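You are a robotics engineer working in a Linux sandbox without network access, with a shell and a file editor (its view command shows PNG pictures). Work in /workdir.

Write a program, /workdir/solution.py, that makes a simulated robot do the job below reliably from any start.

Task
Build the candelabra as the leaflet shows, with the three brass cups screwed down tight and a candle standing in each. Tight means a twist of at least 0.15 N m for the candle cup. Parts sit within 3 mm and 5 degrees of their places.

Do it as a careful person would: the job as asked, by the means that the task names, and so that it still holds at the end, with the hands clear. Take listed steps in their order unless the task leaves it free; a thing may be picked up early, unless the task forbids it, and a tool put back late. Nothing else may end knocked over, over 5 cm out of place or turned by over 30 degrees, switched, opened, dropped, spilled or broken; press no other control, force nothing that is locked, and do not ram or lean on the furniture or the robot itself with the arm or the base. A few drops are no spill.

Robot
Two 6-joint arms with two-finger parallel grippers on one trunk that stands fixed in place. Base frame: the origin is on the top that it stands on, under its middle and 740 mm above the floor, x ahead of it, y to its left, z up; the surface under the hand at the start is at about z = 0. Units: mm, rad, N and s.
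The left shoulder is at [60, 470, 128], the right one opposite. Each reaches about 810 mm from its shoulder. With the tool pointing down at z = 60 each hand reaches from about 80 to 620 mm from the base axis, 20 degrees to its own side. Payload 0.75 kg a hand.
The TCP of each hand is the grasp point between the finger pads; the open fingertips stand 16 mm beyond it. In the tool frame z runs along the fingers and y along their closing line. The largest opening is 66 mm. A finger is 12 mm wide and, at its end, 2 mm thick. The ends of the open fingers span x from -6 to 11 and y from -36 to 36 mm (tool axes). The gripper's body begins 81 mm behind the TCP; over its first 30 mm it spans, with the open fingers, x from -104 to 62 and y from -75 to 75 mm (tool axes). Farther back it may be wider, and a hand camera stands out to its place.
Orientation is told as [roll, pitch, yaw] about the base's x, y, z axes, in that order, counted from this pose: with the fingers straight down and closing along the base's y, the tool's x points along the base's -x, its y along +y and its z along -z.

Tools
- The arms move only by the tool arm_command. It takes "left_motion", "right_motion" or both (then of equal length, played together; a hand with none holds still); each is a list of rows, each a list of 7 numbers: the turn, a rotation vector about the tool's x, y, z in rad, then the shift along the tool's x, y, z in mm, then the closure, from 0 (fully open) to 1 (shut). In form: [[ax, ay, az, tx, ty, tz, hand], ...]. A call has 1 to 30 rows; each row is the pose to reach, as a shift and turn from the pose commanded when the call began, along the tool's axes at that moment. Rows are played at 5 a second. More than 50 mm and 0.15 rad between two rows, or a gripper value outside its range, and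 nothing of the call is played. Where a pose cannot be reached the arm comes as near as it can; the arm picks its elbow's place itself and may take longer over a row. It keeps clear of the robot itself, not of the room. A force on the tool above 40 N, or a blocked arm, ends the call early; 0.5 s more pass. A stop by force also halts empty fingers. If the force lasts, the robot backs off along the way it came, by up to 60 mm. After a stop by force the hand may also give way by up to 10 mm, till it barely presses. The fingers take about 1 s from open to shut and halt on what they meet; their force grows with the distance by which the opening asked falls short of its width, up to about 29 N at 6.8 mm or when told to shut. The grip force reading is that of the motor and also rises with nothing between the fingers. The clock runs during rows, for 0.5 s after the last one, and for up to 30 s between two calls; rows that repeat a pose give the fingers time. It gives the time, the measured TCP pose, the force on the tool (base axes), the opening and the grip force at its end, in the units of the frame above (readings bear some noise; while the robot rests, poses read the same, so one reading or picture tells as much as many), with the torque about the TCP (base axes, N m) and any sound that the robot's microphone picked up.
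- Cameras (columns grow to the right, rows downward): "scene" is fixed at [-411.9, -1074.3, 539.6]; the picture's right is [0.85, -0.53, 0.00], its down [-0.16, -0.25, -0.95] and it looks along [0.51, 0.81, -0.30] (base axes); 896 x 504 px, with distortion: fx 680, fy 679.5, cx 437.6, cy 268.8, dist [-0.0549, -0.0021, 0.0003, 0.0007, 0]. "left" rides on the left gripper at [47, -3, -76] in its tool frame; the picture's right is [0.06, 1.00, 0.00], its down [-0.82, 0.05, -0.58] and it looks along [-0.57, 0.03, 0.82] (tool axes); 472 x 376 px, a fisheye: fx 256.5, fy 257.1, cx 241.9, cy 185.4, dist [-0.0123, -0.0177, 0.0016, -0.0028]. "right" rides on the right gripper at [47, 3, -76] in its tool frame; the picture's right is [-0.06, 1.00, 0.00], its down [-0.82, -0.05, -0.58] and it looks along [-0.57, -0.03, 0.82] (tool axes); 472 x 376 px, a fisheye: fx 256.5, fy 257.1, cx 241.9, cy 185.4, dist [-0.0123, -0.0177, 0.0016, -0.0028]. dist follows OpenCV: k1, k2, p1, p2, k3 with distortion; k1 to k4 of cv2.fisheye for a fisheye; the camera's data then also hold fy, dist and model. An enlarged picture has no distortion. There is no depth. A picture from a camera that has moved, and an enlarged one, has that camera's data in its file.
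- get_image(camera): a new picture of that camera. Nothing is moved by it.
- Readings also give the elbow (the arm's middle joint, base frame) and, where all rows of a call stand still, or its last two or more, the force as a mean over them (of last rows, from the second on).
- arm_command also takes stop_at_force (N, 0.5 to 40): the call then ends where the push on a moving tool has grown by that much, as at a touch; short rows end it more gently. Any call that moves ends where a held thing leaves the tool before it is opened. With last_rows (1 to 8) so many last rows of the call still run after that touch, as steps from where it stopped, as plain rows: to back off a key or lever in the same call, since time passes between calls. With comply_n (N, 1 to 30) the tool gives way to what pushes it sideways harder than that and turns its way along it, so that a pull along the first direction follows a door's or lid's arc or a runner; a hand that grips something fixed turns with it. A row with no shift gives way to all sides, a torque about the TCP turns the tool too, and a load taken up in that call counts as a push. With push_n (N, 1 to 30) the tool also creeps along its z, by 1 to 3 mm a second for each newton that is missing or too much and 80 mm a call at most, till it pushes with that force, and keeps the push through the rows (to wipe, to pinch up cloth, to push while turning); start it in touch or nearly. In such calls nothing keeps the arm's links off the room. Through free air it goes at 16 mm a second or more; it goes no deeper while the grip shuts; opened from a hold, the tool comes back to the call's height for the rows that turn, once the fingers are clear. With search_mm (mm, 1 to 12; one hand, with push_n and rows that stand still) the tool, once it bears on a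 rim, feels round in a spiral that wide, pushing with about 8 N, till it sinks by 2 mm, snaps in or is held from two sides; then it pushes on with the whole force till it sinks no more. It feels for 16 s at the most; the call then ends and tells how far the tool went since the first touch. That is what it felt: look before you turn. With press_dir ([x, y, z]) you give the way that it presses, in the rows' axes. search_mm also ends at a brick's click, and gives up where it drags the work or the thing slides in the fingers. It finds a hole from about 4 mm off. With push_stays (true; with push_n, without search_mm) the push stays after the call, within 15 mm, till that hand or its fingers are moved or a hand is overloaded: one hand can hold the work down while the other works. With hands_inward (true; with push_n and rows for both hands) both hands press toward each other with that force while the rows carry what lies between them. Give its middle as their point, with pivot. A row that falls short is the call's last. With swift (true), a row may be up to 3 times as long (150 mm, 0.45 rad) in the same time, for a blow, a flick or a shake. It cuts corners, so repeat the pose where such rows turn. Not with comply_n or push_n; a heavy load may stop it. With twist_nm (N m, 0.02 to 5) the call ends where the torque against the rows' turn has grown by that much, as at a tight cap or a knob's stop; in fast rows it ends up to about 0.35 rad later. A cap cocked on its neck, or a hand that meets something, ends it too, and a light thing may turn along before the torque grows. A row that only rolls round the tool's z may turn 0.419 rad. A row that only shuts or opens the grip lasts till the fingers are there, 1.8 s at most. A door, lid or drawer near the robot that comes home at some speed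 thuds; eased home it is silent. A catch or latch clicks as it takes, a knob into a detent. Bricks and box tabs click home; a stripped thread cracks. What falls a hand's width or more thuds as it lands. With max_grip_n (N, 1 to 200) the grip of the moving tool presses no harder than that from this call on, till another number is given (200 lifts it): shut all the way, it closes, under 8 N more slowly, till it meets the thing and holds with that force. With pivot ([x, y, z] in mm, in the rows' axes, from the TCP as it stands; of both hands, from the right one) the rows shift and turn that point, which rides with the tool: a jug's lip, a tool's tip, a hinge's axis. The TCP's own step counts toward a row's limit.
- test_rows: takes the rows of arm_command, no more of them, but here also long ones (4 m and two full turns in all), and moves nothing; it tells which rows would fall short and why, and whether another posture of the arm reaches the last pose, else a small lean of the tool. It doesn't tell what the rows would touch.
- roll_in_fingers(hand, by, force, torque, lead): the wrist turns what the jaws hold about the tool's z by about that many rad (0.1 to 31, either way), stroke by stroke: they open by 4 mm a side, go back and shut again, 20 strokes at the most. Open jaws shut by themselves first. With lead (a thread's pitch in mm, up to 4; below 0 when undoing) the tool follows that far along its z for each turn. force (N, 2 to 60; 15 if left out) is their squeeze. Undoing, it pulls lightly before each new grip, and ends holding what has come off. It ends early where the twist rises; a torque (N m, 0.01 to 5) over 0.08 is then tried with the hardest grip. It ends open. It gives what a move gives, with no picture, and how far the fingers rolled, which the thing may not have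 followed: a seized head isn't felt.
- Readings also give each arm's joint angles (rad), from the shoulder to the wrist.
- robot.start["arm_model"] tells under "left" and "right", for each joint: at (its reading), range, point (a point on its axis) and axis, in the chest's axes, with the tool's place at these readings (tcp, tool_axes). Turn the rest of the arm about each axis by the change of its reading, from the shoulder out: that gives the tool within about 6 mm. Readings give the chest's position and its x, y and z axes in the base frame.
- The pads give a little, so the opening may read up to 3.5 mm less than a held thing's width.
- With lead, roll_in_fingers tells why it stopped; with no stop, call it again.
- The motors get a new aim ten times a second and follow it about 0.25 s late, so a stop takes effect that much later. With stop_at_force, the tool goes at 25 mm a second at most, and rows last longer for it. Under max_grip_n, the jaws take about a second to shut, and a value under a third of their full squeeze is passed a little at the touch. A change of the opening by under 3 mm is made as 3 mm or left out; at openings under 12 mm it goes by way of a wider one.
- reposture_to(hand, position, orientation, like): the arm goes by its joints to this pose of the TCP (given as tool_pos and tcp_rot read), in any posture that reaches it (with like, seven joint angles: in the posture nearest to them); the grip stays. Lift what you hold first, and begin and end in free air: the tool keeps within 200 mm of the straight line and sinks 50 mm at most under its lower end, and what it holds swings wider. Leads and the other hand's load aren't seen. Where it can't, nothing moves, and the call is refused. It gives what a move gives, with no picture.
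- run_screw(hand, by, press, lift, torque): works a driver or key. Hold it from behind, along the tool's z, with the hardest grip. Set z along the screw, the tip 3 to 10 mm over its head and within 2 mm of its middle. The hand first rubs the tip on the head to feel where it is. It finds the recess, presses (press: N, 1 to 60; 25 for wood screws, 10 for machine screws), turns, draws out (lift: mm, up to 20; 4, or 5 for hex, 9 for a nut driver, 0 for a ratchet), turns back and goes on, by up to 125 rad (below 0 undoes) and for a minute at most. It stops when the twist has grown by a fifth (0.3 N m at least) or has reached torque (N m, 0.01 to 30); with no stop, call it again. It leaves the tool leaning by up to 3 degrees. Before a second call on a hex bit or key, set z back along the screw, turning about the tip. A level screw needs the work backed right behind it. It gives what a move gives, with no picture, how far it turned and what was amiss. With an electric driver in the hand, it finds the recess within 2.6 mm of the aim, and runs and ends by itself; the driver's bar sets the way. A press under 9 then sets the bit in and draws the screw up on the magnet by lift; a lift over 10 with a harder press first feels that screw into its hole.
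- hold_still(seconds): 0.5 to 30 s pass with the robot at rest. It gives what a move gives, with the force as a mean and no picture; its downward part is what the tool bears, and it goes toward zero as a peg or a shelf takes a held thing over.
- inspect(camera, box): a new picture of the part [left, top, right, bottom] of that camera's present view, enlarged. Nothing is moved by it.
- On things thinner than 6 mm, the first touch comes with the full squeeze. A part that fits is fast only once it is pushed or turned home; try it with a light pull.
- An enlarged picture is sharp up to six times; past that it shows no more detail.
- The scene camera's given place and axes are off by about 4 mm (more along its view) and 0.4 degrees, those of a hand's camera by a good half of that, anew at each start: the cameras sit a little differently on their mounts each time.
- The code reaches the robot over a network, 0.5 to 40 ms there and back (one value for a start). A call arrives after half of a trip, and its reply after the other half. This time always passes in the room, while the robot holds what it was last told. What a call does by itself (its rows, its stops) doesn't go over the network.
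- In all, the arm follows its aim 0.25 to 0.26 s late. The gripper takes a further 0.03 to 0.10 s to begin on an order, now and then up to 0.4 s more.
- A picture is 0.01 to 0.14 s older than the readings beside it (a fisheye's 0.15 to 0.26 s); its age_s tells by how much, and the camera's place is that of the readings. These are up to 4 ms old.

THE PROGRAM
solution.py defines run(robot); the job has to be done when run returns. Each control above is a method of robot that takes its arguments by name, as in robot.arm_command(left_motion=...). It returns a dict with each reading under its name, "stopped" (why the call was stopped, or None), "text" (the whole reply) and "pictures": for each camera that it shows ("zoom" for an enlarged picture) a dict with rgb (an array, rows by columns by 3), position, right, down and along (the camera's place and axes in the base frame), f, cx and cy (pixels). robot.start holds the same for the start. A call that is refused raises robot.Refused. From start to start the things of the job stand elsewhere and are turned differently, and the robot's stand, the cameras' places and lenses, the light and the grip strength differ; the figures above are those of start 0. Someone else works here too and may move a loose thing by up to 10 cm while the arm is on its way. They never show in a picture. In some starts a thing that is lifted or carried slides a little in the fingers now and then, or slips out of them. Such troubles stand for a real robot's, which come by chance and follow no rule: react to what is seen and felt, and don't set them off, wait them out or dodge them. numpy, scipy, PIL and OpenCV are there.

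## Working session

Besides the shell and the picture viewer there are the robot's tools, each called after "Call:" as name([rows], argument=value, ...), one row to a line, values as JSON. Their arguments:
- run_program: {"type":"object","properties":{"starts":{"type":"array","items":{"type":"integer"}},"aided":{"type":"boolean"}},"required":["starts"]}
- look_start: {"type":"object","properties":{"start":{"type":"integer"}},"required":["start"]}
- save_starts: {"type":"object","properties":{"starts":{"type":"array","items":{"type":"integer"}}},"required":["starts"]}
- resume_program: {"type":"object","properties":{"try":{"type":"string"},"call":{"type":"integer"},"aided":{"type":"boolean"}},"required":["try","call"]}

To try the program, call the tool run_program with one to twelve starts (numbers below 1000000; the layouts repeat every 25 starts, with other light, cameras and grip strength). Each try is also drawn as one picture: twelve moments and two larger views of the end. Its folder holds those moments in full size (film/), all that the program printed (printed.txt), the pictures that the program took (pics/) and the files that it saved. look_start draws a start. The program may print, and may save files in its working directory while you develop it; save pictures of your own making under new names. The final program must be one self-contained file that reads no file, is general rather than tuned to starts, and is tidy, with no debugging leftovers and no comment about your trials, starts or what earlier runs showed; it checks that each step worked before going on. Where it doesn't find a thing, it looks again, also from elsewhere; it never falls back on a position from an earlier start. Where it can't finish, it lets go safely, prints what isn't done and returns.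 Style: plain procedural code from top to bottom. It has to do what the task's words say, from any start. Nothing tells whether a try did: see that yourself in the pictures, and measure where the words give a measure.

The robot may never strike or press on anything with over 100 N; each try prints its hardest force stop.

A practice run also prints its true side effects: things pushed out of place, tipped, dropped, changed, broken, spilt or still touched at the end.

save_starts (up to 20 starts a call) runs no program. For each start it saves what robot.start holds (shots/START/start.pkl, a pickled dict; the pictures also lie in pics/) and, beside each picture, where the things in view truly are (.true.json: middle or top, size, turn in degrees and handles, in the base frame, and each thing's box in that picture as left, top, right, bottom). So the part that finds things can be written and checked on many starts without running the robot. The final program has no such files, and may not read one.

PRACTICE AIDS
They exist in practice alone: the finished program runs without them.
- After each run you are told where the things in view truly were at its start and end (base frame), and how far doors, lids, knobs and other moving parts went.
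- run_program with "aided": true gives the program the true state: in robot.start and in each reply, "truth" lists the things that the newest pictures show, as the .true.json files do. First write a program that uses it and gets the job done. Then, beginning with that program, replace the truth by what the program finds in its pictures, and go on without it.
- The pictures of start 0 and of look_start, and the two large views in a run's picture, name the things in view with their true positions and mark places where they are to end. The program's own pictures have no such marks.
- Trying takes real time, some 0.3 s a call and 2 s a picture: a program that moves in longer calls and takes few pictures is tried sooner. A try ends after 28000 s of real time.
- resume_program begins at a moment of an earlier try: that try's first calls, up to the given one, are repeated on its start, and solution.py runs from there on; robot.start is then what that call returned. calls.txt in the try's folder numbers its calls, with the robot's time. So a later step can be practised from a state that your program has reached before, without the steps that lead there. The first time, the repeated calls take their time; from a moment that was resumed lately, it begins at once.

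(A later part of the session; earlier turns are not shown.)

```bash
cd /workdir; sed -n 1,520p solution.py
```

```text
"""Builds the candelabra: foot, stem, collar, arm, three drip pans, three screwed cups and three candles.

The hands' cameras find each part by fitting its outline. The same pictures show how each arm differs from its
readings and how a part sits in the fingers, so every part is steered onto its seat by sight and checked there.
Lengths are in mm and angles in rad.
"""
import time
from itertools import islice

import cv2
import numpy as np
from scipy.spatial.transform import Rotation
from scipy.stats import theilslopes

UP = np.array([0.0, 0.0, 1.0])

# ---------------------------------------------------------------- the kit's shapes

# Sections of the turned parts in mm. A row: radius, height, the line seen at that corner, the outline of
# the side that follows (0 none, 1 any contrast, 2 china on a warmer ground) and that side's colour
# (0 unseen, 1 brass, 2 china, 3 blue).
SECTIONS = {
    'foot': [(0, 0, 0, 0, 0), (62, 0, 1, 1, 1), (62, 6.3, 1, 1, 1), (59.9, 7.5, 2, 2, 2), (58.1, 12.5, 0, 2, 2),
             (55.7, 18, 0, 2, 2), (48.2, 23.4, 0, 2, 2), (40.1, 28.2, 0, 2, 2), (30, 31.8, 0, 2, 2),
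             (18, 34, 0, 0, 2), (4, 34, 0, 0, 0), (0, 34, 0, 0, 0)],
    'rod': [(0, 34, 0, 0, 0), (4, 34, 1, 1, 0), (4, 153.4, 1, 0, 0), (3.95, 153.5, 0, 1, 0), (3.95, 163.4, 0, 1, 0),
            (3, 166, 1, 0, 0), (0, 166, 0, 0, 0)],
    'stem': [(4.8, 2, 0, 0, 0), (5.7, 0, 0, 0, 0), (17, 0, 1, 1, 2), (17, 4.1, 1, 1, 2), (13, 8, 0, 2, 2),
             (17.4, 13.3, 0, 2, 2), (22.2, 20.5, 0, 2, 2), (24.8, 27.2, 0, 2, 2), (26.1, 36, 0, 2, 2),
             (24.8, 44.7, 0, 2, 2), (21.3, 51.9, 0, 2, 2), (16.3, 57.8, 0, 2, 2), (11.9, 62.2, 0, 1, 2),
             (11.9, 69.9, 0, 1, 2), (13.9, 72, 1, 1, 2), (14, 75, 1, 0, 2), (6, 75, 1, 0, 0), (4.8, 73, 0, 0, 0)],
    'collar': [(4.8, 2, 0, 0, 0), (5.5, 0, 0, 0, 0), (11, 0, 1, 1, 1), (14, 3, 1, 1, 1), (14, 11, 1, 1, 1),
               (11, 14, 1, 0, 1), (5.6, 14, 1, 0, 0), (4.8, 12, 0, 0, 0)],
    'hub': [(4.8, 2, 0, 0, 0), (5.5, 0, 0, 0, 0), (11, 0, 1, 1, 1), (13, 2, 1, 1, 1), (13, 28, 1, 1, 1),
            (11, 30, 1, 0, 1), (5.5, 30, 1, 0, 0), (4.6, 28.8, 1, 0, 0)],
    'stud': [(0, -12, 0, 0, 0), (5, -12, 1, 1, 1), (11, -4, 1, 1, 1), (11, 0, 1, 0, 1), (3.95, 0, 1, 1, 1),
             (3.95, 10.3, 0, 1, 1), (3, 13, 1, 0, 1), (0, 13, 0, 0, 0)],
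    'tube': [(0, -5.5, 0, 0, 0), (4, -5.5, 0, 0, 0), (4, -5, 0, 0, 0), (4, -4.9, 0, 1, 1), (4, 4.9, 0, 0, 0),
             (4, 5.5, 0, 0, 0), (0, 5.5, 0, 0, 0)],
    'pan': [(4.6, 0, 0, 0, 2), (14.4, 0, 1, 1, 0), (14.7, 2.4, 0, 1, 2), (25.7, 6.3, 1, 1, 3), (26, 7.3, 0, 1, 3),
            (26, 13, 1, 0, 3), (24, 13, 1, 0, 3), (22.5, 8.4, 1, 0, 2), (13, 5.6, 0, 0, 2), (4.6, 5.4, 1, 0, 0)],
    'cup': [(3.4, 9, 0, 0, 0), (3.4, 0, 0, 0, 0), (8.5, 0, 1, 1, 1), (8.5, 2.5, 0, 1, 1), (7.6, 5, 0, 1, 1),
            (7.6, 9, 0, 1, 1), (14, 13.4, 1, 1, 1), (14, 32, 0, 1, 1), (15, 33, 1, 1, 1), (15, 36, 1, 0, 1),
            (12.4, 36, 1, 0, 1), (10.7, 34, 1, 0, 1), (10.7, 15.2, 1, 0, 1), (0, 15, 0, 0, 0), (0, 9, 0, 0, 0)],
    'candle': [(0, 0, 0, 0, 0), (9.9, 0, 1, 1, 3), (10.5, 1.8, 0, 1, 3), (10.5, 117.7, 0, 1, 3), (8.1, 132.9, 0, 1, 3),
               (3, 140, 1, 0, 3), (0, 140, 0, 0, 0)],
}
# The middle line of a branch of the brass arm (out from the hub, height), and the seats of its studs.
BRANCH = np.array([(13, 14.5), (24, 16.4), (33.3, 12.4), (41.9, 2), (49.8, -9.3), (58.6, -17.6), (67.7, -20.4),
                   (78.2, -17), (86.3, -9.5), (90, 1)])
STUDS = np.array([(90.0, 0, 14), (-90.0, 0, 14)])


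def turn(vector):
    return Rotation.from_rotvec(vector).as_matrix()


def turn_of(matrix):
    return Rotation.from_matrix(matrix).as_rotvec()


def unit(v):
    return v / np.maximum(np.linalg.norm(v, axis=-1, keepdims=True), 1e-9)


def skew(v):
    return np.array([[0, -v[2], v[1]], [v[2], 0, -v[0]], [-v[1], v[0], 0]])


def make_shape(section):
    """A section with its sides' directions, and its solid both as a mask of 8 cells a mm and as a stack of discs."""
    rows = np.array(section, float)
    low = rows[:, 1].min() - 1
    mask = np.zeros((int((rows[:, 1].max() + 2 - low) * 8), int((rows[:, 0].max() + 2) * 8)), np.uint8)
    cv2.fillPoly(mask, [np.int32(np.round((rows[:, :2] - [0, low]) * 128))], 1, shift=4)
    mask = cv2.erode(mask, np.ones((5, 5), np.uint8), borderType=cv2.BORDER_REPLICATE)
    side = np.roll(rows[:, :2], -1, 0) - rows[:, :2]
    slabs = [(max(r, r + dr), z, z + dz) for (r, z), (dr, dz) in zip(rows[:, :2], side) if dz > 0.9]
    return dict(rows=rows, side=side, normal=unit(side[:, ::-1] * [1, -1]), mask=mask > 0, low=low, slabs=slabs,
                middle=UP * (rows[:, 1].max() + rows[:, 1].min()) / 2,
                radius=np.hypot(rows[:, 0].max(), np.ptp(rows[:, 1]) / 2))


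def make_parts(kind):
    """The turned shapes that a thing consists of, each with its place and axes in the thing."""
    if kind != 'arm':
        return [(make_shape(SECTIONS[name]), np.zeros(3), np.eye(3)) for name in ([kind, 'rod'] if kind == 'foot' else [kind])]
    hub, stud, tube = (make_shape(SECTIONS[name]) for name in ('hub', 'stud', 'tube'))
    parts = [(hub, np.zeros(3), np.eye(3))] + [(stud, seat, np.eye(3)) for seat in STUDS]
    for sign in (1, -1):
        for (x, z), (dx, dz) in zip((BRANCH[1:] + BRANCH[:-1]) / 2, np.diff(BRANCH, axis=0)):
            parts.append((tube, np.array([sign * x, 0, z]), turn([0, np.arctan2(sign * dx, dz), 0])))
    return parts


PARTS = {kind: make_parts(kind) for kind in ('foot', 'stem', 'collar', 'arm', 'pan', 'cup', 'candle')}


def underside(kind, axes):
    """How high over its origin the lowest point of a thing with these axes lies."""
    heights = []
    for shape, offset, turned in PARTS[kind]:
        up = (axes @ turned)[2, 2]
        heights.append((axes @ offset)[2] + (shape['rows'][:, :2] @ [-np.sqrt(max(0, 1 - up ** 2)), up]).min())
    return min(heights)


def hidden(shape, points, eye):
    """Which points the shape hides from the eye (all in the shape's frame)."""
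    ray = unit(eye - points)
    near = ((shape['middle'] - points) * ray).sum(1)
    half = shape['radius'] ** 2 - ((shape['middle'] - points) ** 2).sum(1) + near ** 2
    result = np.zeros(len(points), bool)
    k = np.flatnonzero((half > 0) & (near > -shape['radius']))
    first = np.maximum(near[k] - np.sqrt(half[k]), 0.3)
    last = np.clip(near[k] + np.sqrt(half[k]), first, np.linalg.norm(eye - points[k], axis=1))
    steps = first[:, None] + (last - first)[:, None] * np.linspace(0, 1, int(min(90, 3 * shape['radius'])))
    x, y, z = (points[k, i, None] + ray[k, i, None] * steps for i in range(3))
    mask = shape['mask']
    column = np.minimum((np.hypot(x, y) * 8 + 0.5).astype(int), mask.shape[1] - 1)
    row = np.clip(((z - shape['low']) * 8 + 0.5).astype(int), 0, mask.shape[0] - 1)
    result[k] = mask[row, column].any(1)
    return result


def outline(shape, eye, step):
    """Samples of a shape as the eye sees it. A row: point, tangent, outward normal, kind (1, 2: an edge; below 0: a colour)."""
    rows, side, normal = shape['rows'], shape['side'], shape['normal']
    far, bearing = np.hypot(eye[0], eye[1]), np.arctan2(eye[1], eye[0])
    found = []

    def add(i, part, angle, along_side, kind, outward):
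        part, angle = np.broadcast_arrays(part, angle)
        c, s, one = np.cos(angle), np.sin(angle), np.ones(len(angle))
        r, z = (rows[i, :2] + side[i] * part[:, None]).T
        tangent = [side[i, 0] * c, side[i, 0] * s, side[i, 1] * one] if along_side else [-s, c, 0 * one]
        found.append(np.c_[r * c, r * s, z, *tangent, outward[0] * c, outward[0] * s, outward[1] * one, kind * one])

    def facing(i, angle):
        return normal[i, 0] * (far * np.cos(angle - bearing) - rows[i, 0]) + normal[i, 1] * (eye[2] - rows[i, 1]) > 0

    for i, (r, z, line, edge, colour) in enumerate(rows):
        length = np.hypot(*side[i])
        if r > 0:
            count = int(max(12, 2 * np.pi * r / step))
            angle = bearing + (np.arange(count) + 0.5) * 2 * np.pi / count
            before, after = facing(i - 1, angle), facing(i, angle)
            kind = line or edge or rows[i - 1, 3]
            convex = normal[i - 1] @ side[i] < 0
            if kind:
                add(i, 0.0, angle[((before != after) & convex) | (before & after & (line > 0))], False, kind, normal[i - 1] + normal[i])
        if edge and abs(normal[i, 0]) > 1e-3 and length > 0.4 * step:
            cosine = (r - normal[i, 1] * (eye[2] - z) / normal[i, 0]) / max(far, 1e-6)
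            count = max(1, round(length / step))
            for sign in (1, -1) if abs(cosine) < 1 else ():
                add(i, (np.arange(count) + 0.5) / count, bearing + sign * np.arccos(cosine), True, edge, normal[i])
        count = int(length * np.pi * (2 * r + side[i, 0]) / (3 * step) ** 2) if colour else 0
        if count:
            part, angle = (np.arange(count) + 0.5) / count, np.arange(count) * 2.4
            front = facing(i, angle)
            add(i, part[front], angle[front], False, -colour, normal[i])
    return np.vstack(found)


# ---------------------------------------------------------------- the arms' geometry

SHOULDERS = {'left': np.array([60.0, 470, 128]), 'right': np.array([60.0, -470, 128])}
MIRRORS = {'left': np.array([-1, 1, 1, -1, 1, -1]), 'right': np.ones(6)}
ELBOW, FOREARM, WRIST = np.array([59.55, 0, 300]), 300.0, 199.72
LOWEST = np.array([-2.95, -1.75, 0.1, -2.95, -1.75, -2.95])
HIGHEST = np.array([2.95, 1.18, 2.9, 2.95, 2.14, 2.95])
DOWN = np.diag([-1.0, 1, -1])


def about_y(angle):
    c, s = np.cos(angle), np.sin(angle)
    return np.array([[c, 0, s], [0, 1, 0], [-s, 0, c]])


def about_z(angle):
    c, s = np.cos(angle), np.sin(angle)
    return np.array([[c, -s, 0], [s, c, 0], [0, 0, 1]])


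def chain(side, q):
    """The tool's place and axes at joint angles q, and a point on each joint's axis and that axis."""
    upper = about_z(q[0]) @ about_y(q[1])
    fore = upper @ about_y(q[2])
    palm = fore @ about_z(q[3]) @ about_y(q[4])
    shoulder = SHOULDERS[side]
    elbow = shoulder + upper @ ELBOW
    wrist = elbow + fore[:, 2] * FOREARM
    return (wrist + palm[:, 2] * WRIST, palm @ about_z(q[5]), np.array([shoulder, shoulder, elbow, wrist, wrist, wrist]),
            np.array([UP, upper[:, 1], fore[:, 1], fore[:, 2], palm[:, 1], palm[:, 2]]))


def solve(side, place, axes, near):
    """The joint angles for a tool pose, with the wrist bent as at near; None where it is out of reach."""
    wrist = place - WRIST * axes[:, 2] - SHOULDERS[side]
    upper, crank = np.linalg.norm(ELBOW), np.arctan2(ELBOW[0], ELBOW[2])
    cosine = (wrist @ wrist - upper ** 2 - FOREARM ** 2) / (2 * upper * FOREARM)
    if abs(cosine) > 1:
        return None
    bend = np.arccos(cosine)
    waist = np.arctan2(wrist[1], wrist[0])
    lift = np.arctan2(np.hypot(*wrist[:2]), wrist[2]) - np.arctan2(FOREARM * np.sin(bend), upper + FOREARM * cosine) - crank
    m = (about_z(waist) @ about_y(lift + bend + crank)).T @ axes
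    both = [np.array([waist, lift, bend + crank, np.arctan2(s * m[1, 2], s * m[0, 2]), s * np.arccos(np.clip(m[2, 2], -1, 1)),
                      np.arctan2(s * m[2, 1], -s * m[2, 0])]) for s in (1, -1)]
    return min(both, key=lambda q: np.abs(q - near)[3:5].sum())


# ---------------------------------------------------------------- what the robot believes

# One Kalman filter holds every uncertain quantity: for each hand its joints' offsets (fixed ones and
# ones that wander with the posture) and the shift of its base, and the pose of each camera and thing
# in the frame of whatever carries it (a hand, another thing or the table).
state = {}
hands = {}
things = []
WANDER = 0.0015


def enlist(entry, sigmas):
    size = len(state['cov'])
    state['cov'] = np.pad(state['cov'], (0, len(sigmas)))
    entry['at'] = slice(size, size + len(sigmas))
    state['cov'][entry['at'], entry['at']] = np.diag(np.square(sigmas))
    state['entries'].append(entry)
    return entry


def true_joints(hand, q):
    return q + hand['error'][:6] + hand['error'][6:12]


def lever(place, axes):
    """Maps a small shift and turn of a frame at place, given along axes, to a twist about the base's origin."""
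    return np.block([[axes, skew(place) @ axes], [np.zeros((3, 3)), axes]])


def pose_of(frame):
    """A frame's place and axes in the base frame."""
    if frame is None:
        return np.zeros(3), np.eye(3)
    if 'joints' in frame:
        place, axes = chain(frame['side'], true_joints(frame, frame['joints']))[:2]
        return place + frame['error'][12:], axes
    place, axes = pose_of(frame['on'])
    return place + axes @ frame['place'], axes @ frame['axes']


def slopes_of(frame):
    """How a frame's pose depends on the filter's quantities."""
    if frame is None:
        return np.zeros((6, len(state['cov'])))
    if 'joints' in frame:
        points, axes = chain(frame['side'], true_joints(frame, frame['joints']))[2:]
        twists = np.r_[np.cross(points + frame['error'][12:], axes).T, axes.T]
        slopes = slopes_of(None)
        slopes[:, frame['at']] = np.c_[twists, twists, np.eye(6, 3)]
        return slopes
    slopes = slopes_of(frame['on'])
    slopes[:, frame['at']] += lever(pose_of(frame)[0], pose_of(frame['on'])[1])
    return slopes


def relative(frame, other, point=np.zeros(3)):
    """A point of frame and frame's axes as seen from other, with their slopes."""
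    (place, axes), (origin, view) = pose_of(frame), pose_of(other)
    place = place + axes @ point
    slopes = np.linalg.solve(lever(place, view), slopes_of(frame) - slopes_of(other))
    return view.T @ (place - origin), view.T @ axes, slopes


def amend(change):
    for entry in state['entries']:
        step = change[entry['at']]
        if 'joints' in entry:
            entry['error'] = entry['error'] + step
        else:
            entry['place'], entry['axes'] = entry['place'] + step[:3], turn(step[3:]) @ entry['axes']


def learn(frame, other, point, place, axes, weights, extra=0.0):
    """Takes in that frame's point and axes were found at place and axes as seen from other; weights whiten that."""
    total, carry = np.zeros(len(state['cov'])), np.eye(len(state['cov']))
    for _ in range(3):
        now, now_axes, slopes = relative(frame, other, point)
        slopes = weights @ slopes @ carry
        miss = weights @ np.r_[place - now, turn_of(axes @ now_axes.T)] + extra + slopes @ total
        spread = state['cov'] @ slopes.T
        gain = np.linalg.solve(slopes @ spread + np.eye(len(weights)), spread.T).T
        amend(gain @ miss - total)
        total = gain @ miss
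        for at in (entry['at'].start for entry in state['entries'] if entry.get('on', entry) is None):
            carry[at:at + 3, at + 3:at + 6] = -skew(total[at:at + 3])
    cov = carry @ (state['cov'] - gain @ spread.T) @ carry.T
    state['cov'] = (cov + cov.T) / 2


def loosen(thing, sigmas, axes=np.eye(3), about=None):
    """Allows for an unseen shift and turn of a thing, along axes and about a point in the frame of what carries it."""
    spread = lever(np.zeros(3) if about is None else about - thing['place'], axes) * sigmas
    state['cov'][thing['at'], thing['at']] += spread @ spread.T


def settle(thing, on, place, axes, sigmas):
    """Says anew where a thing is, forgetting what was known of it."""
    thing.update(on=on, place=np.array(place, float), axes=axes)
    state['cov'][thing['at']] = 0
    state['cov'][:, thing['at']] = 0
    loosen(thing, sigmas)


def hand_over(thing, on):
    """From now on the thing moves with another carrier."""
    place, axes, slopes = relative(thing, on)
    change = np.eye(len(state['cov']))
    change[thing['at']] = slopes
    state['cov'] = change @ state['cov'] @ change.T
    thing.update(on=on, place=place, axes=axes)


def new_thing(kind):
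    return enlist(dict(kind=kind, on=None, place=np.zeros(3), axes=np.eye(3), sunk=-99, fitted=False, astray=False), [1.0] * 6)


def known(thing):
    return any(other is thing for other in things)


def forget(thing):
    things[:] = [other for other in things if other is not thing]


def lose(thing):
    """Notes that a thing is somewhere below where it was last, lying in any way unless it is the foot."""
    hand_over(thing, None)
    forget(thing)
    thing['astray'] = thing['kind'] != 'foot'


def part_of(frame, whole):
    return frame is not None and (frame is whole or part_of(frame.get('on'), whole))


def wandering(hand):
    return np.arange(hand['at'].start + 6, hand['at'].start + 12)


def doubt_posture(hand, sigma):
    state['cov'][wandering(hand), wandering(hand)] += sigma ** 2


def note_joints(hand, q):
    keep = np.exp(-np.linalg.norm(q - hand['joints']) / 0.6 - 0.003)
    state['cov'][wandering(hand)] *= keep
    state['cov'][:, wandering(hand)] *= keep
    doubt_posture(hand, WANDER * np.sqrt(1 - keep ** 2))
    hand['error'][6:12] *= keep
    hand['joints'] = q


def read_pose(reply, side):
    return np.array(reply[side + '_tool_pos']), Rotation.from_euler('xyz', reply[side + '_tcp_rot']).as_matrix() @ DOWN


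def read_joints(reply, side):
    return np.array(reply[side + '_joint angles'])[[0, 1, 3, 4, 5, 6]] * MIRRORS[side]


def camera_axes(picture):
    return np.array([picture['right'], picture['down'], picture['along']], float).T


def white_balance(rgb):
    """The factors that give the table's wood its usual colour."""
    red, green, blue = rgb.reshape(-1, 3).T.astype(float)
    wood = (red > 70) & (red < 245) & (blue < 0.75 * red)
    return np.array([1, 0.725, 0.47]) / [np.median(part[wood] / red[wood]) for part in (red, green, blue)]


def begin(robot):
    state.clear()
    state.update(robot=robot, cov=np.zeros((0, 0)), entries=[], fixtures=[], working=None)
    things.clear()
    for side in SHOULDERS:
        place, axes = read_pose(robot.start, side)
        picture = robot.start['pictures'][side]
        hand = hands[side] = dict(side=side, joints=read_joints(robot.start, side), error=np.zeros(15), lens=picture,
                                  mount=(axes.T @ (picture['position'] - place), axes.T @ camera_axes(picture)),
                                  tint=white_balance(picture['rgb']), aim=(place + 6 * UP, axes), closure=0.0,
                                  gap=robot.start[side + '_finger_gap'], reply=robot.start)
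        enlist(hand, [0.018, 0.012, 0.015, 0.08, 0.03, 0.05] + [WANDER] * 6 + [4.0, 4.0, 2.5])
        hand['camera'] = enlist(dict(on=hand, place=hand['mount'][0], axes=hand['mount'][1]), [1.8] * 3 + [0.004] * 3)


# ---------------------------------------------------------------- seeing

def pixels(picture, points):
    return points[..., :2] / np.maximum(points[..., 2:], 1.0) * picture['f'] + [picture['cx'] - 0.25, picture['cy'] - 0.25]


def prepare(hand, picture):
    """Adds to a picture its colours, the robot's own dark parts and a copy in which a change of material outweighs a shadow."""
    rgb = cv2.GaussianBlur(picture['rgb'].astype(np.float32), (0, 0), 0.8) * hand['tint'].astype(np.float32)
    lit = rgb[::4, ::4, 1]
    rgb *= 115 / np.clip(np.percentile(lit[lit >= min(55, lit.max())], 50), 80, 160)
    red, green, blue = np.moveaxis(rgb + 4, 2, 0)
    cold = blue / green
    dark = (red < 80) & (cold > 0.7) & (cold < 1.15) & (blue < 1.1 * red)
    dark = cv2.morphologyEx(dark.astype(np.uint8), cv2.MORPH_OPEN, np.ones((9, 9), np.uint8))
    picture['clear'] = cv2.dilate(dark, np.ones((7, 7), np.uint8)) == 0
    gleam = np.minimum((green - 140) / 25, (0.9 - cold) / 0.05)
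    picture['colours'] = np.clip(np.dstack([np.maximum((0.64 - cold) / 0.07, gleam), (cold - 0.75) / 0.1, (cold - 0.95) / 0.1]), 0, 1)
    picture['plain'] = rgb @ np.array([[0.3, 0.5, 0.1], [-0.8, 0, 1.45], [-0.8, 1.1, 0]], np.float32).T
    picture['fields'] = {}
    return picture


def take_picture(hand, points):
    """An enlarged picture of some points (in the camera's frame), or None where they are out of view."""
    lens = hand['lens']
    aside = np.linalg.norm(points[:, :2], axis=1, keepdims=True)
    at = unit(points[:, :2]) * np.arctan2(aside, points[:, 2:]) * lens['f'] + [lens['cx'], lens['cy']]
    size = np.array(lens['rgb'].shape[1::-1])
    low, high = np.clip(at.min(0), 0, size), np.clip(at.max(0), 0, size)
    if (high - low).min() < 15:
        return None
    time.sleep(max(0.0, state.pop('unsettled', 0.0)))
    picture = state['robot'].inspect(camera=hand['side'], box=[*map(float, low), *map(float, high)])['pictures']['zoom']
    axes = camera_axes(picture) @ hand['mount'][1].T
    q = solve(hand['side'], picture['position'] - axes @ hand['mount'][0], axes, hand['joints'])
    if q is not None and np.abs(q - hand['joints']).max() < 0.05:
        note_joints(hand, q)
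    return prepare(hand, picture)


def field(picture, blur):
    """Edge directions and colours of a picture, blurred, with a rim of zeros."""
    fields = picture['fields']
    if not fields:
        gx, gy = (cv2.Sobel(picture['plain'], -1, dx, 1 - dx) / 8 for dx in (1, 0))
        twice = (gx * gx - gy * gy).sum(2) + 2j * (gx * gy).sum(2)
        strength = np.sqrt(np.abs(twice)) + 1e-6
        twice /= strength ** 2
        clear = np.clip((strength - 1.5) / 6, 0, 1)
        china = gx[..., 1] + 1j * gy[..., 1]
        china *= np.clip((np.abs(china) - 5) / 10, 0, 1) / (np.abs(china) + 1e-6)
        waves = [clear * twice, clear * twice ** 2, china]
        layers = np.dstack([part(wave) for wave in waves for part in (np.real, np.imag)] + [picture['colours']])
        fields[0] = np.pad(layers * picture['clear'][..., None], ((1, 1), (1, 1), (0, 0))).astype(np.float32)
    if blur not in fields:
        fields[blur] = cv2.GaussianBlur(fields[0], (0, 0), blur)
        fields[blur][..., :6] *= max(1.0, blur / 1.5) ** 0.7
        fields[blur][[0, -1]] = fields[blur][:, [0, -1]] = 0
    return fields[blur]


def sample(picture, thing, place, axes, others=()):
    """The visible samples of a thing at a pose in the camera's frame: points, normals in the picture and kinds."""
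    own = [(shape, place + axes @ offset, axes @ turned) for shape, offset, turned in PARTS[thing['kind']]]
    half = np.array(picture['clear'].shape[::-1]) / 2
    rows = []
    for shape, origin, turned in own:
        found = outline(shape, -turned.T @ origin, max(0.5, 5 * np.linalg.norm(origin + turned @ shape['middle']) / picture['f']))
        found[:, :9] = (found[:, :9].reshape(-1, 3) @ turned.T).reshape(-1, 9)
        found[:, :3] += origin
        rows.append(found)
    rows = np.vstack(rows)
    rows = rows[((rows[:, :3] - place) @ axes[:, 2] > thing['sunk']) & (rows[:, 2] > 15)
                & (np.abs(pixels(picture, rows[:, :3]) - half) < 1.4 * half).all(1)]
    for shape, origin, turned in own:
        rows = rows[~hidden(shape, (rows[:, :3] - origin) @ turned, -turned.T @ origin)]
    for shape, origin, turned in others:
        behind = np.where((rows[:, 9:] == 2) & (shape['rows'][:, 4] == 2).any(), 3, 1)
        rows = rows[~hidden(shape, (rows[:, :3] * behind - origin) @ turned, -turned.T @ origin)]
    at = pixels(picture, rows[:, :3])
    normal = unit(pixels(picture, rows[:, :3] + 0.01 * unit(rows[:, 3:6])) - at)[:, ::-1] * [-1, 1]
    outward = pixels(picture, rows[:, :3] + 0.01 * rows[:, 6:9]) - at
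    return rows[:, :3], normal * np.where((outward * normal).sum(1) < 0, -1, 1)[:, None], rows[:, 9].astype(int)


def in_view(picture, at, margin=4):
    inside = ((at >= margin) & (at < np.array(picture['clear'].shape[::-1]) - margin - 1)).all(-1)
    index = np.where(inside[..., None], at + 0.5, 0).astype(int)
    return inside & picture['clear'][index[..., 1], index[..., 0]], index


def search(picture, samples, cov, finest, count, budget, apart=0):
    """The best shifts of some samples within three sigmas of cov (so far apart across the view), and their scores."""
    points, normal, kind = samples
    edges, colours = np.flatnonzero(kind > 0), np.flatnonzero(kind < 0)
    chosen = np.r_[edges[::len(edges) // 130 + 1], colours[::len(colours) // 30 + 1]]
    points, kind, wave = points[chosen], kind[chosen], normal[chosen] @ [1, 1j]
    waves = [0.7 * wave ** 2 * (kind == 1), 0.3 * wave ** 4 * (kind == 1), -wave * (kind == 2)]
    weights = np.c_[np.array([part(w) for w in waves for part in (np.real, np.imag)]).T / max(1, (kind > 0).sum()),
                    0.4 * (kind[:, None] == [-1, -2, -3]) / max(1, (kind < 0).sum())].astype(np.float32)
    middle = points.mean(0)
    scale = picture['f'] / middle[2]
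    ray = unit(middle)
    extent = np.linalg.norm(np.cross(points - middle, ray), axis=1).mean()
    stretch = np.eye(3) + np.outer(ray, ray) * (np.linalg.norm(middle) / max(extent, 3.0) - 1)
    squeeze = np.linalg.inv(stretch)
    spreads, directions = np.linalg.eigh(squeeze @ cov @ squeeze.T)
    ranges, basis = 3 * np.sqrt(np.maximum(spreads, 1e-6)), stretch @ directions
    step = max(finest, 1.5 / scale)
    while np.prod(2 * np.round(ranges / step) + 1) > budget:
        step *= 1.15

    def scores(shifts):
        layers = field(picture, 2 ** max(0, round(2 * np.log2(0.6 * step * scale)) / 2))
        index = np.clip(pixels(picture, points + (shifts @ basis.T)[..., None, :]) + 1.5, 0, np.array(layers.shape[1::-1]) - 1).astype(int)
        return np.einsum('...pk,pk->...', layers[index[..., 1], index[..., 0]], weights)

    grid = np.stack(np.meshgrid(*[np.arange(-n, n + 1) for n in np.round(ranges / step)]), -1).reshape(-1, 3) * step
    value, best = scores(grid), []
    while len(best) < 3 * count and value.max() > -9:
        best.append(grid[value.argmax()])
```

```bash
cd /workdir; for d in runs/036_*; do echo "== $d"; cat $d/printed.txt | tail -8; done; ls runs/036_start105
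```

```text
== runs/036_start102
The candelabra is built.
== runs/036_start104
The candelabra is built.
== runs/036_start105
Setback: the arm is not where it was expected
Setback: the arm of the candelabra is not where it was
The candelabra is built.
== runs/036_start107
The candelabra is built.
== runs/036_start110
The candelabra is built.
== runs/036_start111
The candelabra is built.
== runs/036_start112
The candelabra is built.
== runs/036_start113
The candelabra is built.
== runs/036_start114
The candelabra is built.
== runs/036_start115
The candelabra is built.
calls.txt
film
film.png
pics
printed.txt
solution.py
```

```bash
cd /workdir; sed -n 520,1050p solution.py
```

```text
        best.append(grid[value.argmax()])
        away = grid - best[-1]
        value[(np.abs(away).max(1) < 1.5 * step) | (np.linalg.norm(np.cross(away @ basis.T, ray), axis=1) < apart)] = -9
    best, around = np.array(best), np.stack(np.meshgrid(*[[-1, 0, 1]] * 3), -1).reshape(-1, 3)
    while step > 1.4 * max(finest, 1.2 / scale):
        step /= 1.6
        tries = np.clip(best[:, None] + around * step, -1.3 * ranges, 1.3 * ranges)
        best = tries[np.arange(len(best)), scores(tries).argmax(1)]
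    value, found = scores(best), []
    for k in np.argsort(-value):
        if all(np.abs(best[k] - best[j]).max() > step for j in found):
            found.append(k)
    return best[found[:count]] @ basis.T, value[found[:count]]


def find_edges(picture, at, normal, kind, reach):
    """For each sample, how far along its normal the likeliest edge lies and how clear that edge is."""
    offsets = np.arange(-np.ceil(reach) - 2, np.ceil(reach) + 3)
    tangent = normal[:, ::-1] * [-1, 1]
    strips = [cv2.remap(picture['plain'], ((at + side * tangent)[:, None] + normal[:, None] * offsets[:, None]).astype(np.float32),
                        None, cv2.INTER_LINEAR, borderMode=cv2.BORDER_REPLICATE) for side in (-1.5, 0, 1.5)]
    mean = sum(strips) / 3
    across, along = (mean[:, :-2] - mean[:, 2:]) / 2, (strips[2] - strips[0])[:, 2:-2] / 3
    china = (kind == 2)[:, None]
    slope = np.where(china, np.maximum(across[..., 1] - 2, 0), np.linalg.norm(across, axis=2))
    askew = np.where(china, np.abs(along[..., 1]) / 2, np.linalg.norm(along, axis=2))
    middle = slope[:, 1:-1]
    peak = (middle >= slope[:, :-2]) & (middle > slope[:, 2:])
    offset = offsets[2:-2] + peak * 0.5 * (slope[:, :-2] - slope[:, 2:]) / np.minimum(slope[:, :-2] - 2 * middle + slope[:, 2:], -1e-6)
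    clear = peak * np.clip((middle - 1) / 4, 0, 1) * np.clip(1.3 - 2 * askew / np.maximum(middle, 1e-3), 0, 1)
    best = (clear * (1 + 0.15 * np.log1p(middle)) * np.exp(-0.5 * (offset / (0.6 * reach)) ** 2)).argmax(1)
    each = np.arange(len(at))
    return offset[each, best], clear[each, best]


def fit(picture, samples, centre, move, prior, reaches):
    """Refines the shift and turn (about centre) that lays samples on the picture's edges."""
    points, normal, kind = samples
    tolerance = max(1.0, 0.22 * picture['f'] / max(centre[2], 40))
    for reach in reaches:
        moved = (points - centre) @ turn(move[3:]).T + centre + move[:3]
        at = pixels(picture, moved)
        seen, index = in_view(picture, at)
        use = seen & (kind > 0)
        if use.sum() < 25:
            return None
        q, n = moved[use], normal[use]
        offset, clear = find_edges(picture, at[use], n, kind[use], reach * tolerance)
        slopes = picture['f'] / q[:, 2:] * np.c_[n, -(n * q[:, :2]).sum(1) / q[:, 2]]
        slopes = np.c_[slopes, np.cross(q - centre - move[:3], slopes)]
        step, sigma = np.zeros(6), 0.25 * reach * tolerance
        for _ in range(4):
            weight = clear / (1 + ((offset - slopes @ step) / sigma) ** 2) ** 2 / sigma ** 2 * min(0.15, 25 / use.sum())
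            information, pull = slopes.T @ (slopes * weight[:, None]), slopes.T @ (weight * offset)
            step = np.linalg.solve(information + prior, pull - prior @ move)
        move = np.r_[move[:3] + step[:3], turn_of(turn(step[3:]) @ turn(move[3:]))]
    hits = np.exp(-((offset - slopes @ step) / (1.1 * tolerance)) ** 4) * np.clip(clear * 4, 0, 1)
    tinted = seen & (kind < 0)
    colour = (picture['colours'][index[tinted, 1], index[tinted, 0], -kind[tinted] - 1].sum() + 2) / (tinted.sum() + 3)
    quality = hits.sum() / (use.sum() + 8) * min(1.0, 0.25 + colour * 1.4)
    return dict(move=move, information=information, pull=pull - information @ step, quality=quality,
                share=use.sum() / (kind > 0).sum(), surprise=move @ prior @ move)


def solids(frame, which):
    """The turned shapes of some things, as seen from a frame."""
    origin, view = pose_of(frame)
    found = []
    for thing in which:
        place, axes = pose_of(thing)
        found += [(shape, view.T @ (place + axes @ offset - origin), view.T @ axes @ turned)
                  for shape, offset, turned in PARTS[thing['kind']]]
    return found


def middle_of(thing):
    return PARTS[thing['kind']][0][0]['middle']


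def first_guesses(picture, samples, centre, cov, extent):
    """Likely shifts and turns of some samples about centre, and how rough they are in mm."""
    spreads, turns = np.linalg.eigh(cov[3:, 3:])
    along = cov[:, 3:] @ turns[:, -1] / spreads[-1]
    count = min(6, int(np.sqrt(spreads[-1]) * extent))
    step = 2.5 * np.sqrt(spreads[-1]) / (count + 0.5)
    rest = cov - np.outer(along, along) * (spreads[-1] - (step / 2) ** 2) * (count > 0)
    wobble = 0.4 * extent * np.sqrt(np.linalg.eigvalsh(rest[3:, 3:])[-2:].mean())
    guesses = []
    for k in range(-count, count + 1):
        move = along * k * step
        turned = (samples[0] - centre) @ turn(move[3:]).T + centre + move[:3]
        shifts, scores = search(picture, (turned, *samples[1:]), rest[:3, :3] + 0.5 * np.eye(3), wobble,
                                2 if count else 4, 2500 if count else 5000)
        guesses += [(score - 0.02 * (k / (count + 0.5)) ** 2, move + rest[:, :3] @ np.linalg.solve(rest[:3, :3], shift))
                    for shift, score in zip(shifts, scores)]
    return [move for _, move in sorted(guesses, key=lambda guess: -guess[0])[:4 + count // 2]], wobble


def match(hand, picture, thing, point):
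    """The best fit of a thing in a picture of one of its points, near where it is believed to be."""
    centre, axes, slopes = relative(thing, hand['camera'], point)
    if thing['kind'] != 'arm':
        slopes[3:] -= np.outer(axes[:, 2], axes[:, 2] @ slopes[3:])
    cov = slopes @ state['cov'] @ slopes.T + np.diag([0.3] * 3 + [0.003] * 3) ** 2
    others = solids(hand['camera'], [other for other in things if other is not thing])
    samples = sample(picture, thing, centre - axes @ point, axes, others if np.trace(cov[:3, :3]) < 15 ** 2 else ())
    if (samples[2] > 0).sum() < 25:
        return None
    extent = np.sqrt(((samples[0] - centre) ** 2).sum(1).mean())
    moves, wobble = first_guesses(picture, samples, centre, cov, extent)
    prior, wide = np.linalg.inv(cov * 2), np.clip(3 * wobble * picture['f'] / max(centre[2], 40), 4, 14)

    def best_of(fits):
        return max(filter(None, fits), key=lambda f: f['quality'] * min(1, 0.6 + f['share']) - 0.003 * f['surprise'], default=None)

    def resample(move):
        turned = turn(move[3:]) @ axes
        points, normal, kind = sample(picture, thing, centre + move[:3] - turned @ point, turned, others)
        return (points - centre - move[:3]) @ turn(move[3:]) + centre, normal, kind

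    best = best_of([fit(picture, resample(move) if np.linalg.norm(move * [1, 1, 1, 80, 80, 80]) > 5 else samples, centre, move, prior,
                        (wide, 0.7 * wide, 4, 3, 2)) for move in moves])
    if best is None:
        return None
    samples = resample(best['move'])
    depth = np.r_[unit(centre), 0, 0, 0] * 1.5 * centre[2] * np.linalg.norm(centre) / picture['f'] / extent
    best = best_of([fit(picture, samples, centre, best['move'] + k * depth, prior, (3, 2.5, 2, 2)) for k in (0, -1, 1, -2, 2)])
    if best is not None:
        best.update(point=point, place=centre + best['move'][:3], axes=turn(best['move'][3:]) @ axes)
    return best


def accept(hand, thing, found):
    """Takes a fit into the filter, with an allowance for the errors that all its edges share."""
    values, vectors = np.linalg.eigh(found['information'])
    values = np.maximum(values, 1e-9)
    weights = np.sqrt(values)[:, None] * vectors.T
    ray, far = unit(found['place']), np.linalg.norm(found['place'])
    bias, radius = 0.05 + 0.0004 * far, PARTS[thing['kind']][0][0]['rows'][:, 0].max()
    shared = np.diag([bias] * 3 + [0.002] * 3) ** 2
    shared[:3, :3] += np.outer(ray, ray) * (far * max(0.004, bias / radius)) ** 2
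    whiten = np.linalg.inv(np.linalg.cholesky(np.eye(6) + weights @ shared @ weights.T))
    learn(thing, hand['camera'], found['point'], found['place'], found['axes'], whiten @ weights,
          whiten @ (vectors.T @ found['pull'] / np.sqrt(values)))


def picture_of(hand, thing, point, reach):
    centre, _, slopes = relative(thing, hand['camera'], point)
    margin = 5 + 3 * np.sqrt(np.linalg.eigvalsh((slopes @ state['cov'] @ slopes.T)[:3, :3]))[1]
    corners = np.r_[np.eye(3), -np.eye(3)]
    points = [origin + turned[:, 2] * z + corners * (r + margin) for shape, origin, turned in solids(hand['camera'], [thing])
              for r, *ends in shape['slabs'] for z in ends]
    return take_picture(hand, centre + corners * (reach + margin) if reach else np.vstack(points)) if centre[2] > 20 else None


def see(hand, thing, point=None, reach=0, learning=True):
    """Looks at a thing, or at what lies within reach of one of its points; gives how well it fits there, or 0."""
    point = middle_of(thing) if point is None else point
    picture = picture_of(hand, thing, point, reach)
    found = picture and match(hand, picture, thing, point)
    good = bool(found) and found['quality'] > 0.47 and found['surprise'] < 25
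    if good and learning:
        accept(hand, thing, found)
    return found['quality'] if good else 0


# ---------------------------------------------------------------- room to move

def disc(origin, axis, radius, low, high):
    return [*origin, *axis, radius, low, high, 0, 0, 0, 0, 0]


def block(origin, axes, length, width, low, high):
    """A box, in the same form as a disc."""
    return [*origin, *axes[:, 2], 0, low, high, *axes[:, 0], length / 2, width / 2]


def rod_between(start, end, radius):
    return disc(start, unit(end - start), radius, -radius / 2, np.linalg.norm(end - start) + radius / 2)


def discs_of(frame, which):
    return [disc(origin, axes[:, 2], *slab) for shape, origin, axes in solids(frame, which) for slab in shape['slabs']]


def hand_balls(gap):
    """Balls (x, y, z, radius) that fill the gripper, in the tool's frame."""
    balls = [(54, 0, -86, 14), (0, 0, -125, 36), (0, 0, -165, 36), (0, 0, -200, 36)]
    balls += [(x, y, z, 24) for x, z in ((-55, -128), (-90, -120)) for y in (-14, 14)]
    balls += [(x, y, -92, 15) for x in (-16, 14) for y in range(-62, 63, 31)]
    for sign in (1, -1):
        for z in (15, 11, 6, 0, -7, -15, -25, -37, -52):
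            radius, wide = 1 + (15 - z) * 0.19, 6 + (15 - z) * 0.33
            balls += [(x * (wide - radius), sign * (gap / 2 + radius), z, radius) for x in (-1, 0, 1)]
    return np.array(balls, float)


# The robot's own guard keeps the gripper's rails and camera this far from the arm's base.
GUARDED = np.array([(x, y, -92, 49) for x in (-16, 14) for y in (-62, 62)] + [(54, 0, -86, 22)], float)


def carried(hand):
    return [thing for thing in things if thing['on'] is hand]


def balls_of(shapes):
    """Balls that cover some turned shapes."""
    balls = []
    for shape, origin, axes in shapes:
        for radius, low, high in shape['slabs']:
            size = min(radius, 5.0)
            for z in np.arange(low + min(size, (high - low) / 2), high, 12):
                for angle in np.arange(0, 6.2, np.pi / 4 if radius > 5 else 7):
                    balls.append((*origin + axes @ [(radius - size) * np.cos(angle), (radius - size) * np.sin(angle), z], size))
    return np.array(balls).reshape(-1, 4)


def laden_balls(hand):
    return np.r_[hand_balls(hand['gap']), balls_of(solids(hand, carried(hand)))]


def base_discs(hand):
    return [disc(SHOULDERS[hand['side']], UP, 80, -128, -35), disc(SHOULDERS[hand['side']], UP, 55, -40, 40)]


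def fixtures():
    """The trunk, and what was noted relative to some marks."""
    return [disc(np.zeros(3), UP, 55, 0, 500)] + [[*pose_of(mark)[0] + row[:3], *row[3:]] for mark, row in state['fixtures']]


def surroundings(hand, skip=()):
    """Everything that a hand must keep off, as discs; the table comes first."""
    discs = [disc(np.zeros(3), UP, 2000, -50, 0), *fixtures()]
    discs += discs_of(None, [thing for thing in things if thing['on'] is not hand and not any(thing is s for s in skip)])
    for other in hands.values():
        place, axes, points, _ = chain(other['side'], other['joints'])
        discs += base_discs(other)
        if other is not hand:
            discs += [rod_between(points[0], points[2], 55), rod_between(points[2], points[3], 40),
                      disc(place, axes[:, 2], 62, -78, 16), disc(place, axes[:, 2], 80, -235, -78),
                      disc(place - 75 * axes[:, 0], axes[:, 2], 45, -152, -98)]
    return np.array(discs)


def outside(a, b):
    """The distance from a corner, given the distances from its two sides; below 0 within it."""
    return np.sqrt(np.maximum(a, 0) ** 2 + np.maximum(b, 0) ** 2) + np.minimum(np.maximum(a, b), 0)


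def gaps(balls, discs):
    """The room between each ball and the nearest disc."""
    centres, origins = balls[:, :3], discs[:, :3]
    height, along = (centres @ way.T - (origins * way).sum(1) for way in (discs[:, 3:6], discs[:, 9:12]))
    square = (centres ** 2).sum(1)[:, None] - 2 * centres @ origins.T + (origins ** 2).sum(1)
    across = np.sqrt(np.maximum(square - height ** 2 - along ** 2, 0))
    aside = outside(np.abs(along) - discs[:, 12], across - discs[:, 13]) - discs[:, 6]
    return outside(aside, np.maximum(discs[:, 7] - height, height - discs[:, 8])).min(1) - balls[:, 3]


def clearance(hand, q, balls, discs):
    """The room left round a hand (with these balls) and its forearm, at joint readings q."""
    place, axes, points, _ = chain(hand['side'], true_joints(hand, q))
    placed = np.c_[balls[:, :3] @ axes.T + place + hand['error'][12:], balls[:, 3]]
    forearm = np.c_[np.linspace(points[2], points[3], 7), np.full(7, 34)]
    read_place, read_axes = chain(hand['side'], q)[:2]
    guarded = np.c_[GUARDED[:, :3] @ read_axes.T + read_place, GUARDED[:, 3]]
    return min(gaps(np.r_[placed, forearm], discs).min(), gaps(placed, np.array([rod_between(points[0], points[2], 45)])).min(),
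               gaps(guarded, np.array(base_discs(hand))).min())


def joints_for(hand, place, axes, near=None):
    """The joint readings at which the tool truly has this pose, or None."""
    error = true_joints(hand, 0)
    q = solve(hand['side'], place - hand['error'][12:], axes, np.array([0, 0, 0, 0, 1.5, 0]) if near is None else near + error)
    return None if q is None or (q - error < LOWEST).any() or (q - error > HIGHEST).any() else q - error


def strain(q):
    """How awkward a posture is: stretched out, folded up, or with a straight or wound-up wrist."""
    if q is None:
        return np.inf
    return ((max(0, 1.0 - q[2]) * 3) ** 2 + (max(0, q[2] - 2.4) * 4) ** 2 + (max(0, 0.7 - q[4]) * 3) ** 2
            + (max(0, q[4] - 1.9) * 4) ** 2 + (q[3] / 1.2) ** 2 + (max(0, abs(q[5]) - 2) * 1.5) ** 2)


# ---------------------------------------------------------------- moving

DEAD_BAND = np.array([1.2, 1.5, 2, 1.5, 1.5, 4]) * 1e-3
STICKING = np.array([0, 0, 2, 6, 6, 6]) * 1e-3


class Stuck(Exception):
    """A step can't be finished as planned."""


def take_reply(reply):
    for side, hand in hands.items():
        q = read_joints(reply, side)
        finer = solve(side, *read_pose(reply, side), q)
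        note_joints(hand, q if finer is None or np.abs(finer - q).max() > 0.004 else finer)
        hand.update(reply=reply, gap=reply[side + '_finger_gap'])
    state['unsettled'] = 0.45


def reset_aim(hand):
    hand['aim'] = read_pose(hand['reply'], hand['side'])


def send(hand, poses, **options):
    """Plays commanded poses, and tells whether all were played."""
    for first in range(0, len(poses), 20):
        place, axes = hand['aim']
        part = poses[first:first + 20]
        rows = [[*map(float, turn_of(axes.T @ a)), *map(float, axes.T @ (p - place)), float(hand['closure'])] for p, a in part]
        reply = state['robot'].arm_command(**{hand['side'] + '_motion': rows}, **options)
        take_reply(reply)
        hand['aim'] = part[-1]
        played = not reply['stopped'] and reply['text'].startswith('t:')
        if not played:
            reset_aim(hand)
        for thing in carried(hand):
            if hand['gap'] < 0.5 * GRIPS[thing['kind']][0] or 'left the tool' in str(reply['stopped']):
                lose(thing)
                raise Stuck('the %s slipped out of the fingers' % thing['kind'])
        if not played:
            return False
    return True


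def lag(side, q):
    """By how much each joint's command has to lead it for the arm's weight, and by how much more or less for friction."""
    _, axes, points, joint_axes = chain(side, q)
    levers = (np.cross(points[3] + axes @ [-20, 0, 100] - points, -UP) * joint_axes).sum(1)
    return -levers * [0, 4.4e-5, 3.6e-5, 7e-5, 3e-5, 0], np.array([2.2, 0.03 * max(levers[1], 200), 5, 2.5, 2.5, 2.5]) * 1e-3


def follow(hand, path, pace, touching=False, **options):
    """Moves through joint readings at pace mm a row, leading each joint by its lag."""
    side, before = hand['side'], hand['joints']
    start = solve(side, *hand['aim'], before)
    commands, last, way = [before if start is None else start], before, np.zeros(6)
    for q in path:
        moves = np.abs(q - last) > DEAD_BAND
        way, last = np.where(moves, np.sign(q - last), way), np.where(moves, q, last)
        sag, friction = lag(side, last)
        commands.append(last + sag + friction * way)
    fine = np.vstack([np.linspace(a, b, 1 + int(np.abs(b - a).max() / 0.03), endpoint=False)
                      for a, b in zip(commands, commands[1:])] + commands[-1:])
    poses = [chain(side, q)[:2] for q in fine]
    way_along = np.cumsum([0] + [max(np.linalg.norm(b[0] - a[0]), 330 * np.linalg.norm(turn_of(a[1].T @ b[1])), 1e-6)
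                                 for a, b in zip(poses, poses[1:])])
    stops = [0.0]
    while stops[-1] < way_along[-1]:
        stops.append(stops[-1] + min(pace, 6 + stops[-1], max(min(pace, 4), 0.55 * (way_along[-1] - stops[-1]))))
    done = send(hand, [chain(side, [np.interp(s, way_along, column) for column in fine.T])[:2] for s in stops[1:]], **options)
    if done and not touching:
        lead = commands[-1] - hand['joints']
        slid = np.abs(hand['joints'] - before) > 0.004
        stuck = friction + STICKING
        expected = np.where(slid & (way != 0), 0.4 * lead + 0.6 * (sag + friction * way), np.clip(lead, sag - stuck, sag + stuck))
        hand['aim'] = chain(side, hand['joints'] + expected)[:2]
    return done


def slopes_at(hand, point):
    """How a point that rides on the tool moves with each joint."""
    points, axes = chain(hand['side'], true_joints(hand, hand['joints']))[2:]
    return np.cross(axes, point - hand['error'][12:] - points).T


def nudge(hand, point, shift, counted, joints, **options):
    """Shifts such a point along the counted axes with only some joints; their friction holds the others."""
    q = hand['joints'].copy()
    q[joints] += np.linalg.lstsq(slopes_at(hand, point)[np.ix_(counted, joints)], shift[counted], rcond=None)[0]
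    return follow(hand, [q], 4, **options)


def straight(hand, start, end, near):
    """Joint readings along a straight line between two tool poses, or None."""
    swing = turn_of(end[1] @ start[1].T)
    count = 1 + int(max(np.linalg.norm(end[0] - start[0]) / 8, np.linalg.norm(swing) / 0.05))
    path = [near]
    for part in np.arange(1, count + 1) / count:
        path.append(joints_for(hand, start[0] + (end[0] - start[0]) * part, turn(swing * part) @ start[1], path[-1]))
        if path[-1] is None or np.abs(path[-1] - path[-2]).max() > 0.5:
            return None
    return path[1:]


def glide(hand, place, axes, pace=15, **options):
    path = straight(hand, pose_of(hand), (place, axes), hand['joints'])
    if path is None:
        raise Stuck('a pose is out of reach')
    return follow(hand, path, pace, **options)


def shift_by(hand, shift, pace=20):
    """Shifts the tool in a straight line, as far as the arm reaches."""
    place, axes = pose_of(hand)
    for part in (1, 0.75, 0.5, 0.25):
        path = straight(hand, (place, axes), (place + shift * part, axes), hand['joints'])
        if path is not None and path[-1][2] > min(0.4, hand['joints'][2]):
            return follow(hand, path, pace)
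    return False


def way_to(hand, goal):
    """A way to joint readings that keeps clear of everything, or None."""
    balls, discs, start = laden_balls(hand), surroundings(hand), hand['joints']
    ends = [(chain(hand['side'], q)[0], clearance(hand, q, balls, discs)) for q in (start, goal)]

    def length(a, b):
        return np.linalg.norm((b - a) * [500, 450, 350, 200, 200, 100])

    def free(a, b, margin):
        for part in sorted(np.linspace(0, 1, 3 + int(length(a, b) / 18))[1:], key=lambda p: abs(p - 0.5)):
            q = a + (b - a) * part
            place = chain(hand['side'], q)[0]
            needed = min(margin, *[room - 2 + margin / 230 * np.linalg.norm(place - end) for end, room in ends])
            if clearance(hand, q, balls, discs) < needed:
                return False
        return True

    def exits(q):
        """Postures straight above, and straight behind, a posture."""
        place, axes = chain(hand['side'], true_joints(hand, q))[:2]
        shifts = [UP * height for height in (40, 90, 150, 220)] + [-axes[:, 2] * back for back in (40, 90)]
        return [q] + [found for shift in shifts if (found := joints_for(hand, place + hand['error'][12:] + shift, axes, q)) is not None]

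    random, firsts, lasts = np.random.default_rng(0), exits(start), exits(goal)
    ways = [[]] + [[a, b] for a in firsts for b in lasts]
    for _ in range(200):
        middle = start + (goal - start) * random.random() + random.normal(size=6) * [0.2, 0.35, 0.3, 0.2, 0.3, 0.2] - [0, 0.2, 0, 0, 0, 0]
        ways.append([random.choice(firsts), np.clip(middle, LOWEST, HIGHEST), random.choice(lasts)])
    ways.sort(key=lambda way: sum(map(length, [start] + way, way + [goal])))
    for margin in (28, 14, 8):
        for way in ways:
            if all(free(a, b, margin) for a, b in zip([start] + way, way + [goal])):
                return way + [goal]
    return None


def travel(hand, goals):
    """Goes to the first of some joint readings to which there is a free way, and tells whether there was one."""
    way = next((way for goal in goals if goal is not None and (way := way_to(hand, goal))), None)
    if way and not follow(hand, way, 30 if carried(hand) else 40) and hand['reply']['stopped']:
        raise Stuck('the way was blocked')
    return way is not None


def go_to(hand, goal):
    if not travel(hand, [goal]):
        raise Stuck('there is no free way')


def set_fingers(hand, gap, **options):
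    hand['closure'] = float(np.clip(1 - gap / 66, 0, 1))
    send(hand, [hand['aim']] * 3, **options)


def leaning(heading, tilt, roll=0.0):
    """Tool axes that point down, leaned by tilt toward a heading."""
    return about_z(heading) @ about_y(-tilt) @ DOWN @ about_z(roll)


def go_and_view(hand, point, distance, floor=0, wish=(0.0, 0.0, 0.0)):
    """Brings the hand's camera to where it sees a point, with the tool above a floor and near a wished heading, tilt and roll."""
    balls, discs = laden_balls(hand), surroundings(hand)
    sight = hand['camera']['axes'] @ [0, -0.34, 0.94]
    outward = np.arctan2(*(point - SHOULDERS[hand['side']])[1::-1])
    options = []
    for aside in np.arange(-1.8, 1.9, 0.3):
        for tilt in np.arange(-0.45, 1.25, 0.15):
            for far in (1, 1.25, 1.5):
                axes = leaning(outward + aside, tilt, wish[2])
                place = point - axes @ (sight * distance * far + hand['camera']['place'])
                q = joints_for(hand, place, axes)
                if q is not None and place[2] > floor:
                    options.append((strain(q) + 1.5 * (aside - wish[0]) ** 2 + 3 * (tilt - wish[1]) ** 2 + 4 * (far - 1), q))
    best = (q for _, q in sorted(options, key=lambda option: option[0])[:150] if clearance(hand, q, balls, discs) > 30)
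    return travel(hand, islice(best, 4))


def park(hand):
    side = np.sign(SHOULDERS[hand['side']][1])
    go_to(hand, joints_for(hand, np.array([270, 400 * side, 330]), leaning(-0.3 * side, 0.2)))


def other_hand(hand):
    return hands['right' if hand['side'] == 'left' else 'left']


# ---------------------------------------------------------------- finding things

# How thick the trays are, how high a kind's underside lies while it waits, and by how many quarter turns
# it may be tipped over after a fall.
TRAY = 12
RESTS = {'foot': 0, 'stem': TRAY, 'collar': TRAY, 'arm': 40, 'pan': TRAY, 'cup': TRAY, 'candle': 8}
TIPPED = {'stem': (0, 1, 2), 'collar': (0, 1), 'arm': (1,), 'pan': (0, 2), 'cup': (0, 1, 2), 'candle': (0, 1)}
QUARTER = np.pi / 2


def point_of(frame, point):
    place, axes = pose_of(frame)
    return place + axes @ point


def ground_of(thing):
    place, axes = pose_of(thing)
    return place[2] + underside(thing['kind'], axes)


def quarters(thing):
    return round(np.arccos(np.clip(pose_of(thing)[1][2, 2], -1, 1)) / QUARTER)


def tipped(kind, heading, angle):
    """The axes of a thing whose top is tipped toward a heading; the brass arm lies flat."""
    return about_z(heading) @ about_y(angle) @ about_z(QUARTER * (kind == 'arm'))


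def resting_poses(thing):
    """The usual ways in which a thing may rest: its axes and the height of its origin."""
    kind = thing['kind']
    poses = [(about_z(yaw), RESTS[kind]) for yaw in np.arange(14) * np.pi / 14] if kind == 'arm' else []
    if not thing['astray']:
        return poses or [(thing['axes'] if kind == 'foot' else np.eye(3), RESTS[kind])]
    for count in TIPPED[kind]:
        headings = np.arange(0, 6.2, np.pi / (14 if kind in ('arm', 'candle') else 6)) if count == 1 else [0]
        poses += [(axes, 6 - underside(kind, axes)) for axes in (tipped(kind, heading, count * QUARTER) for heading in headings)]
    return poses
```

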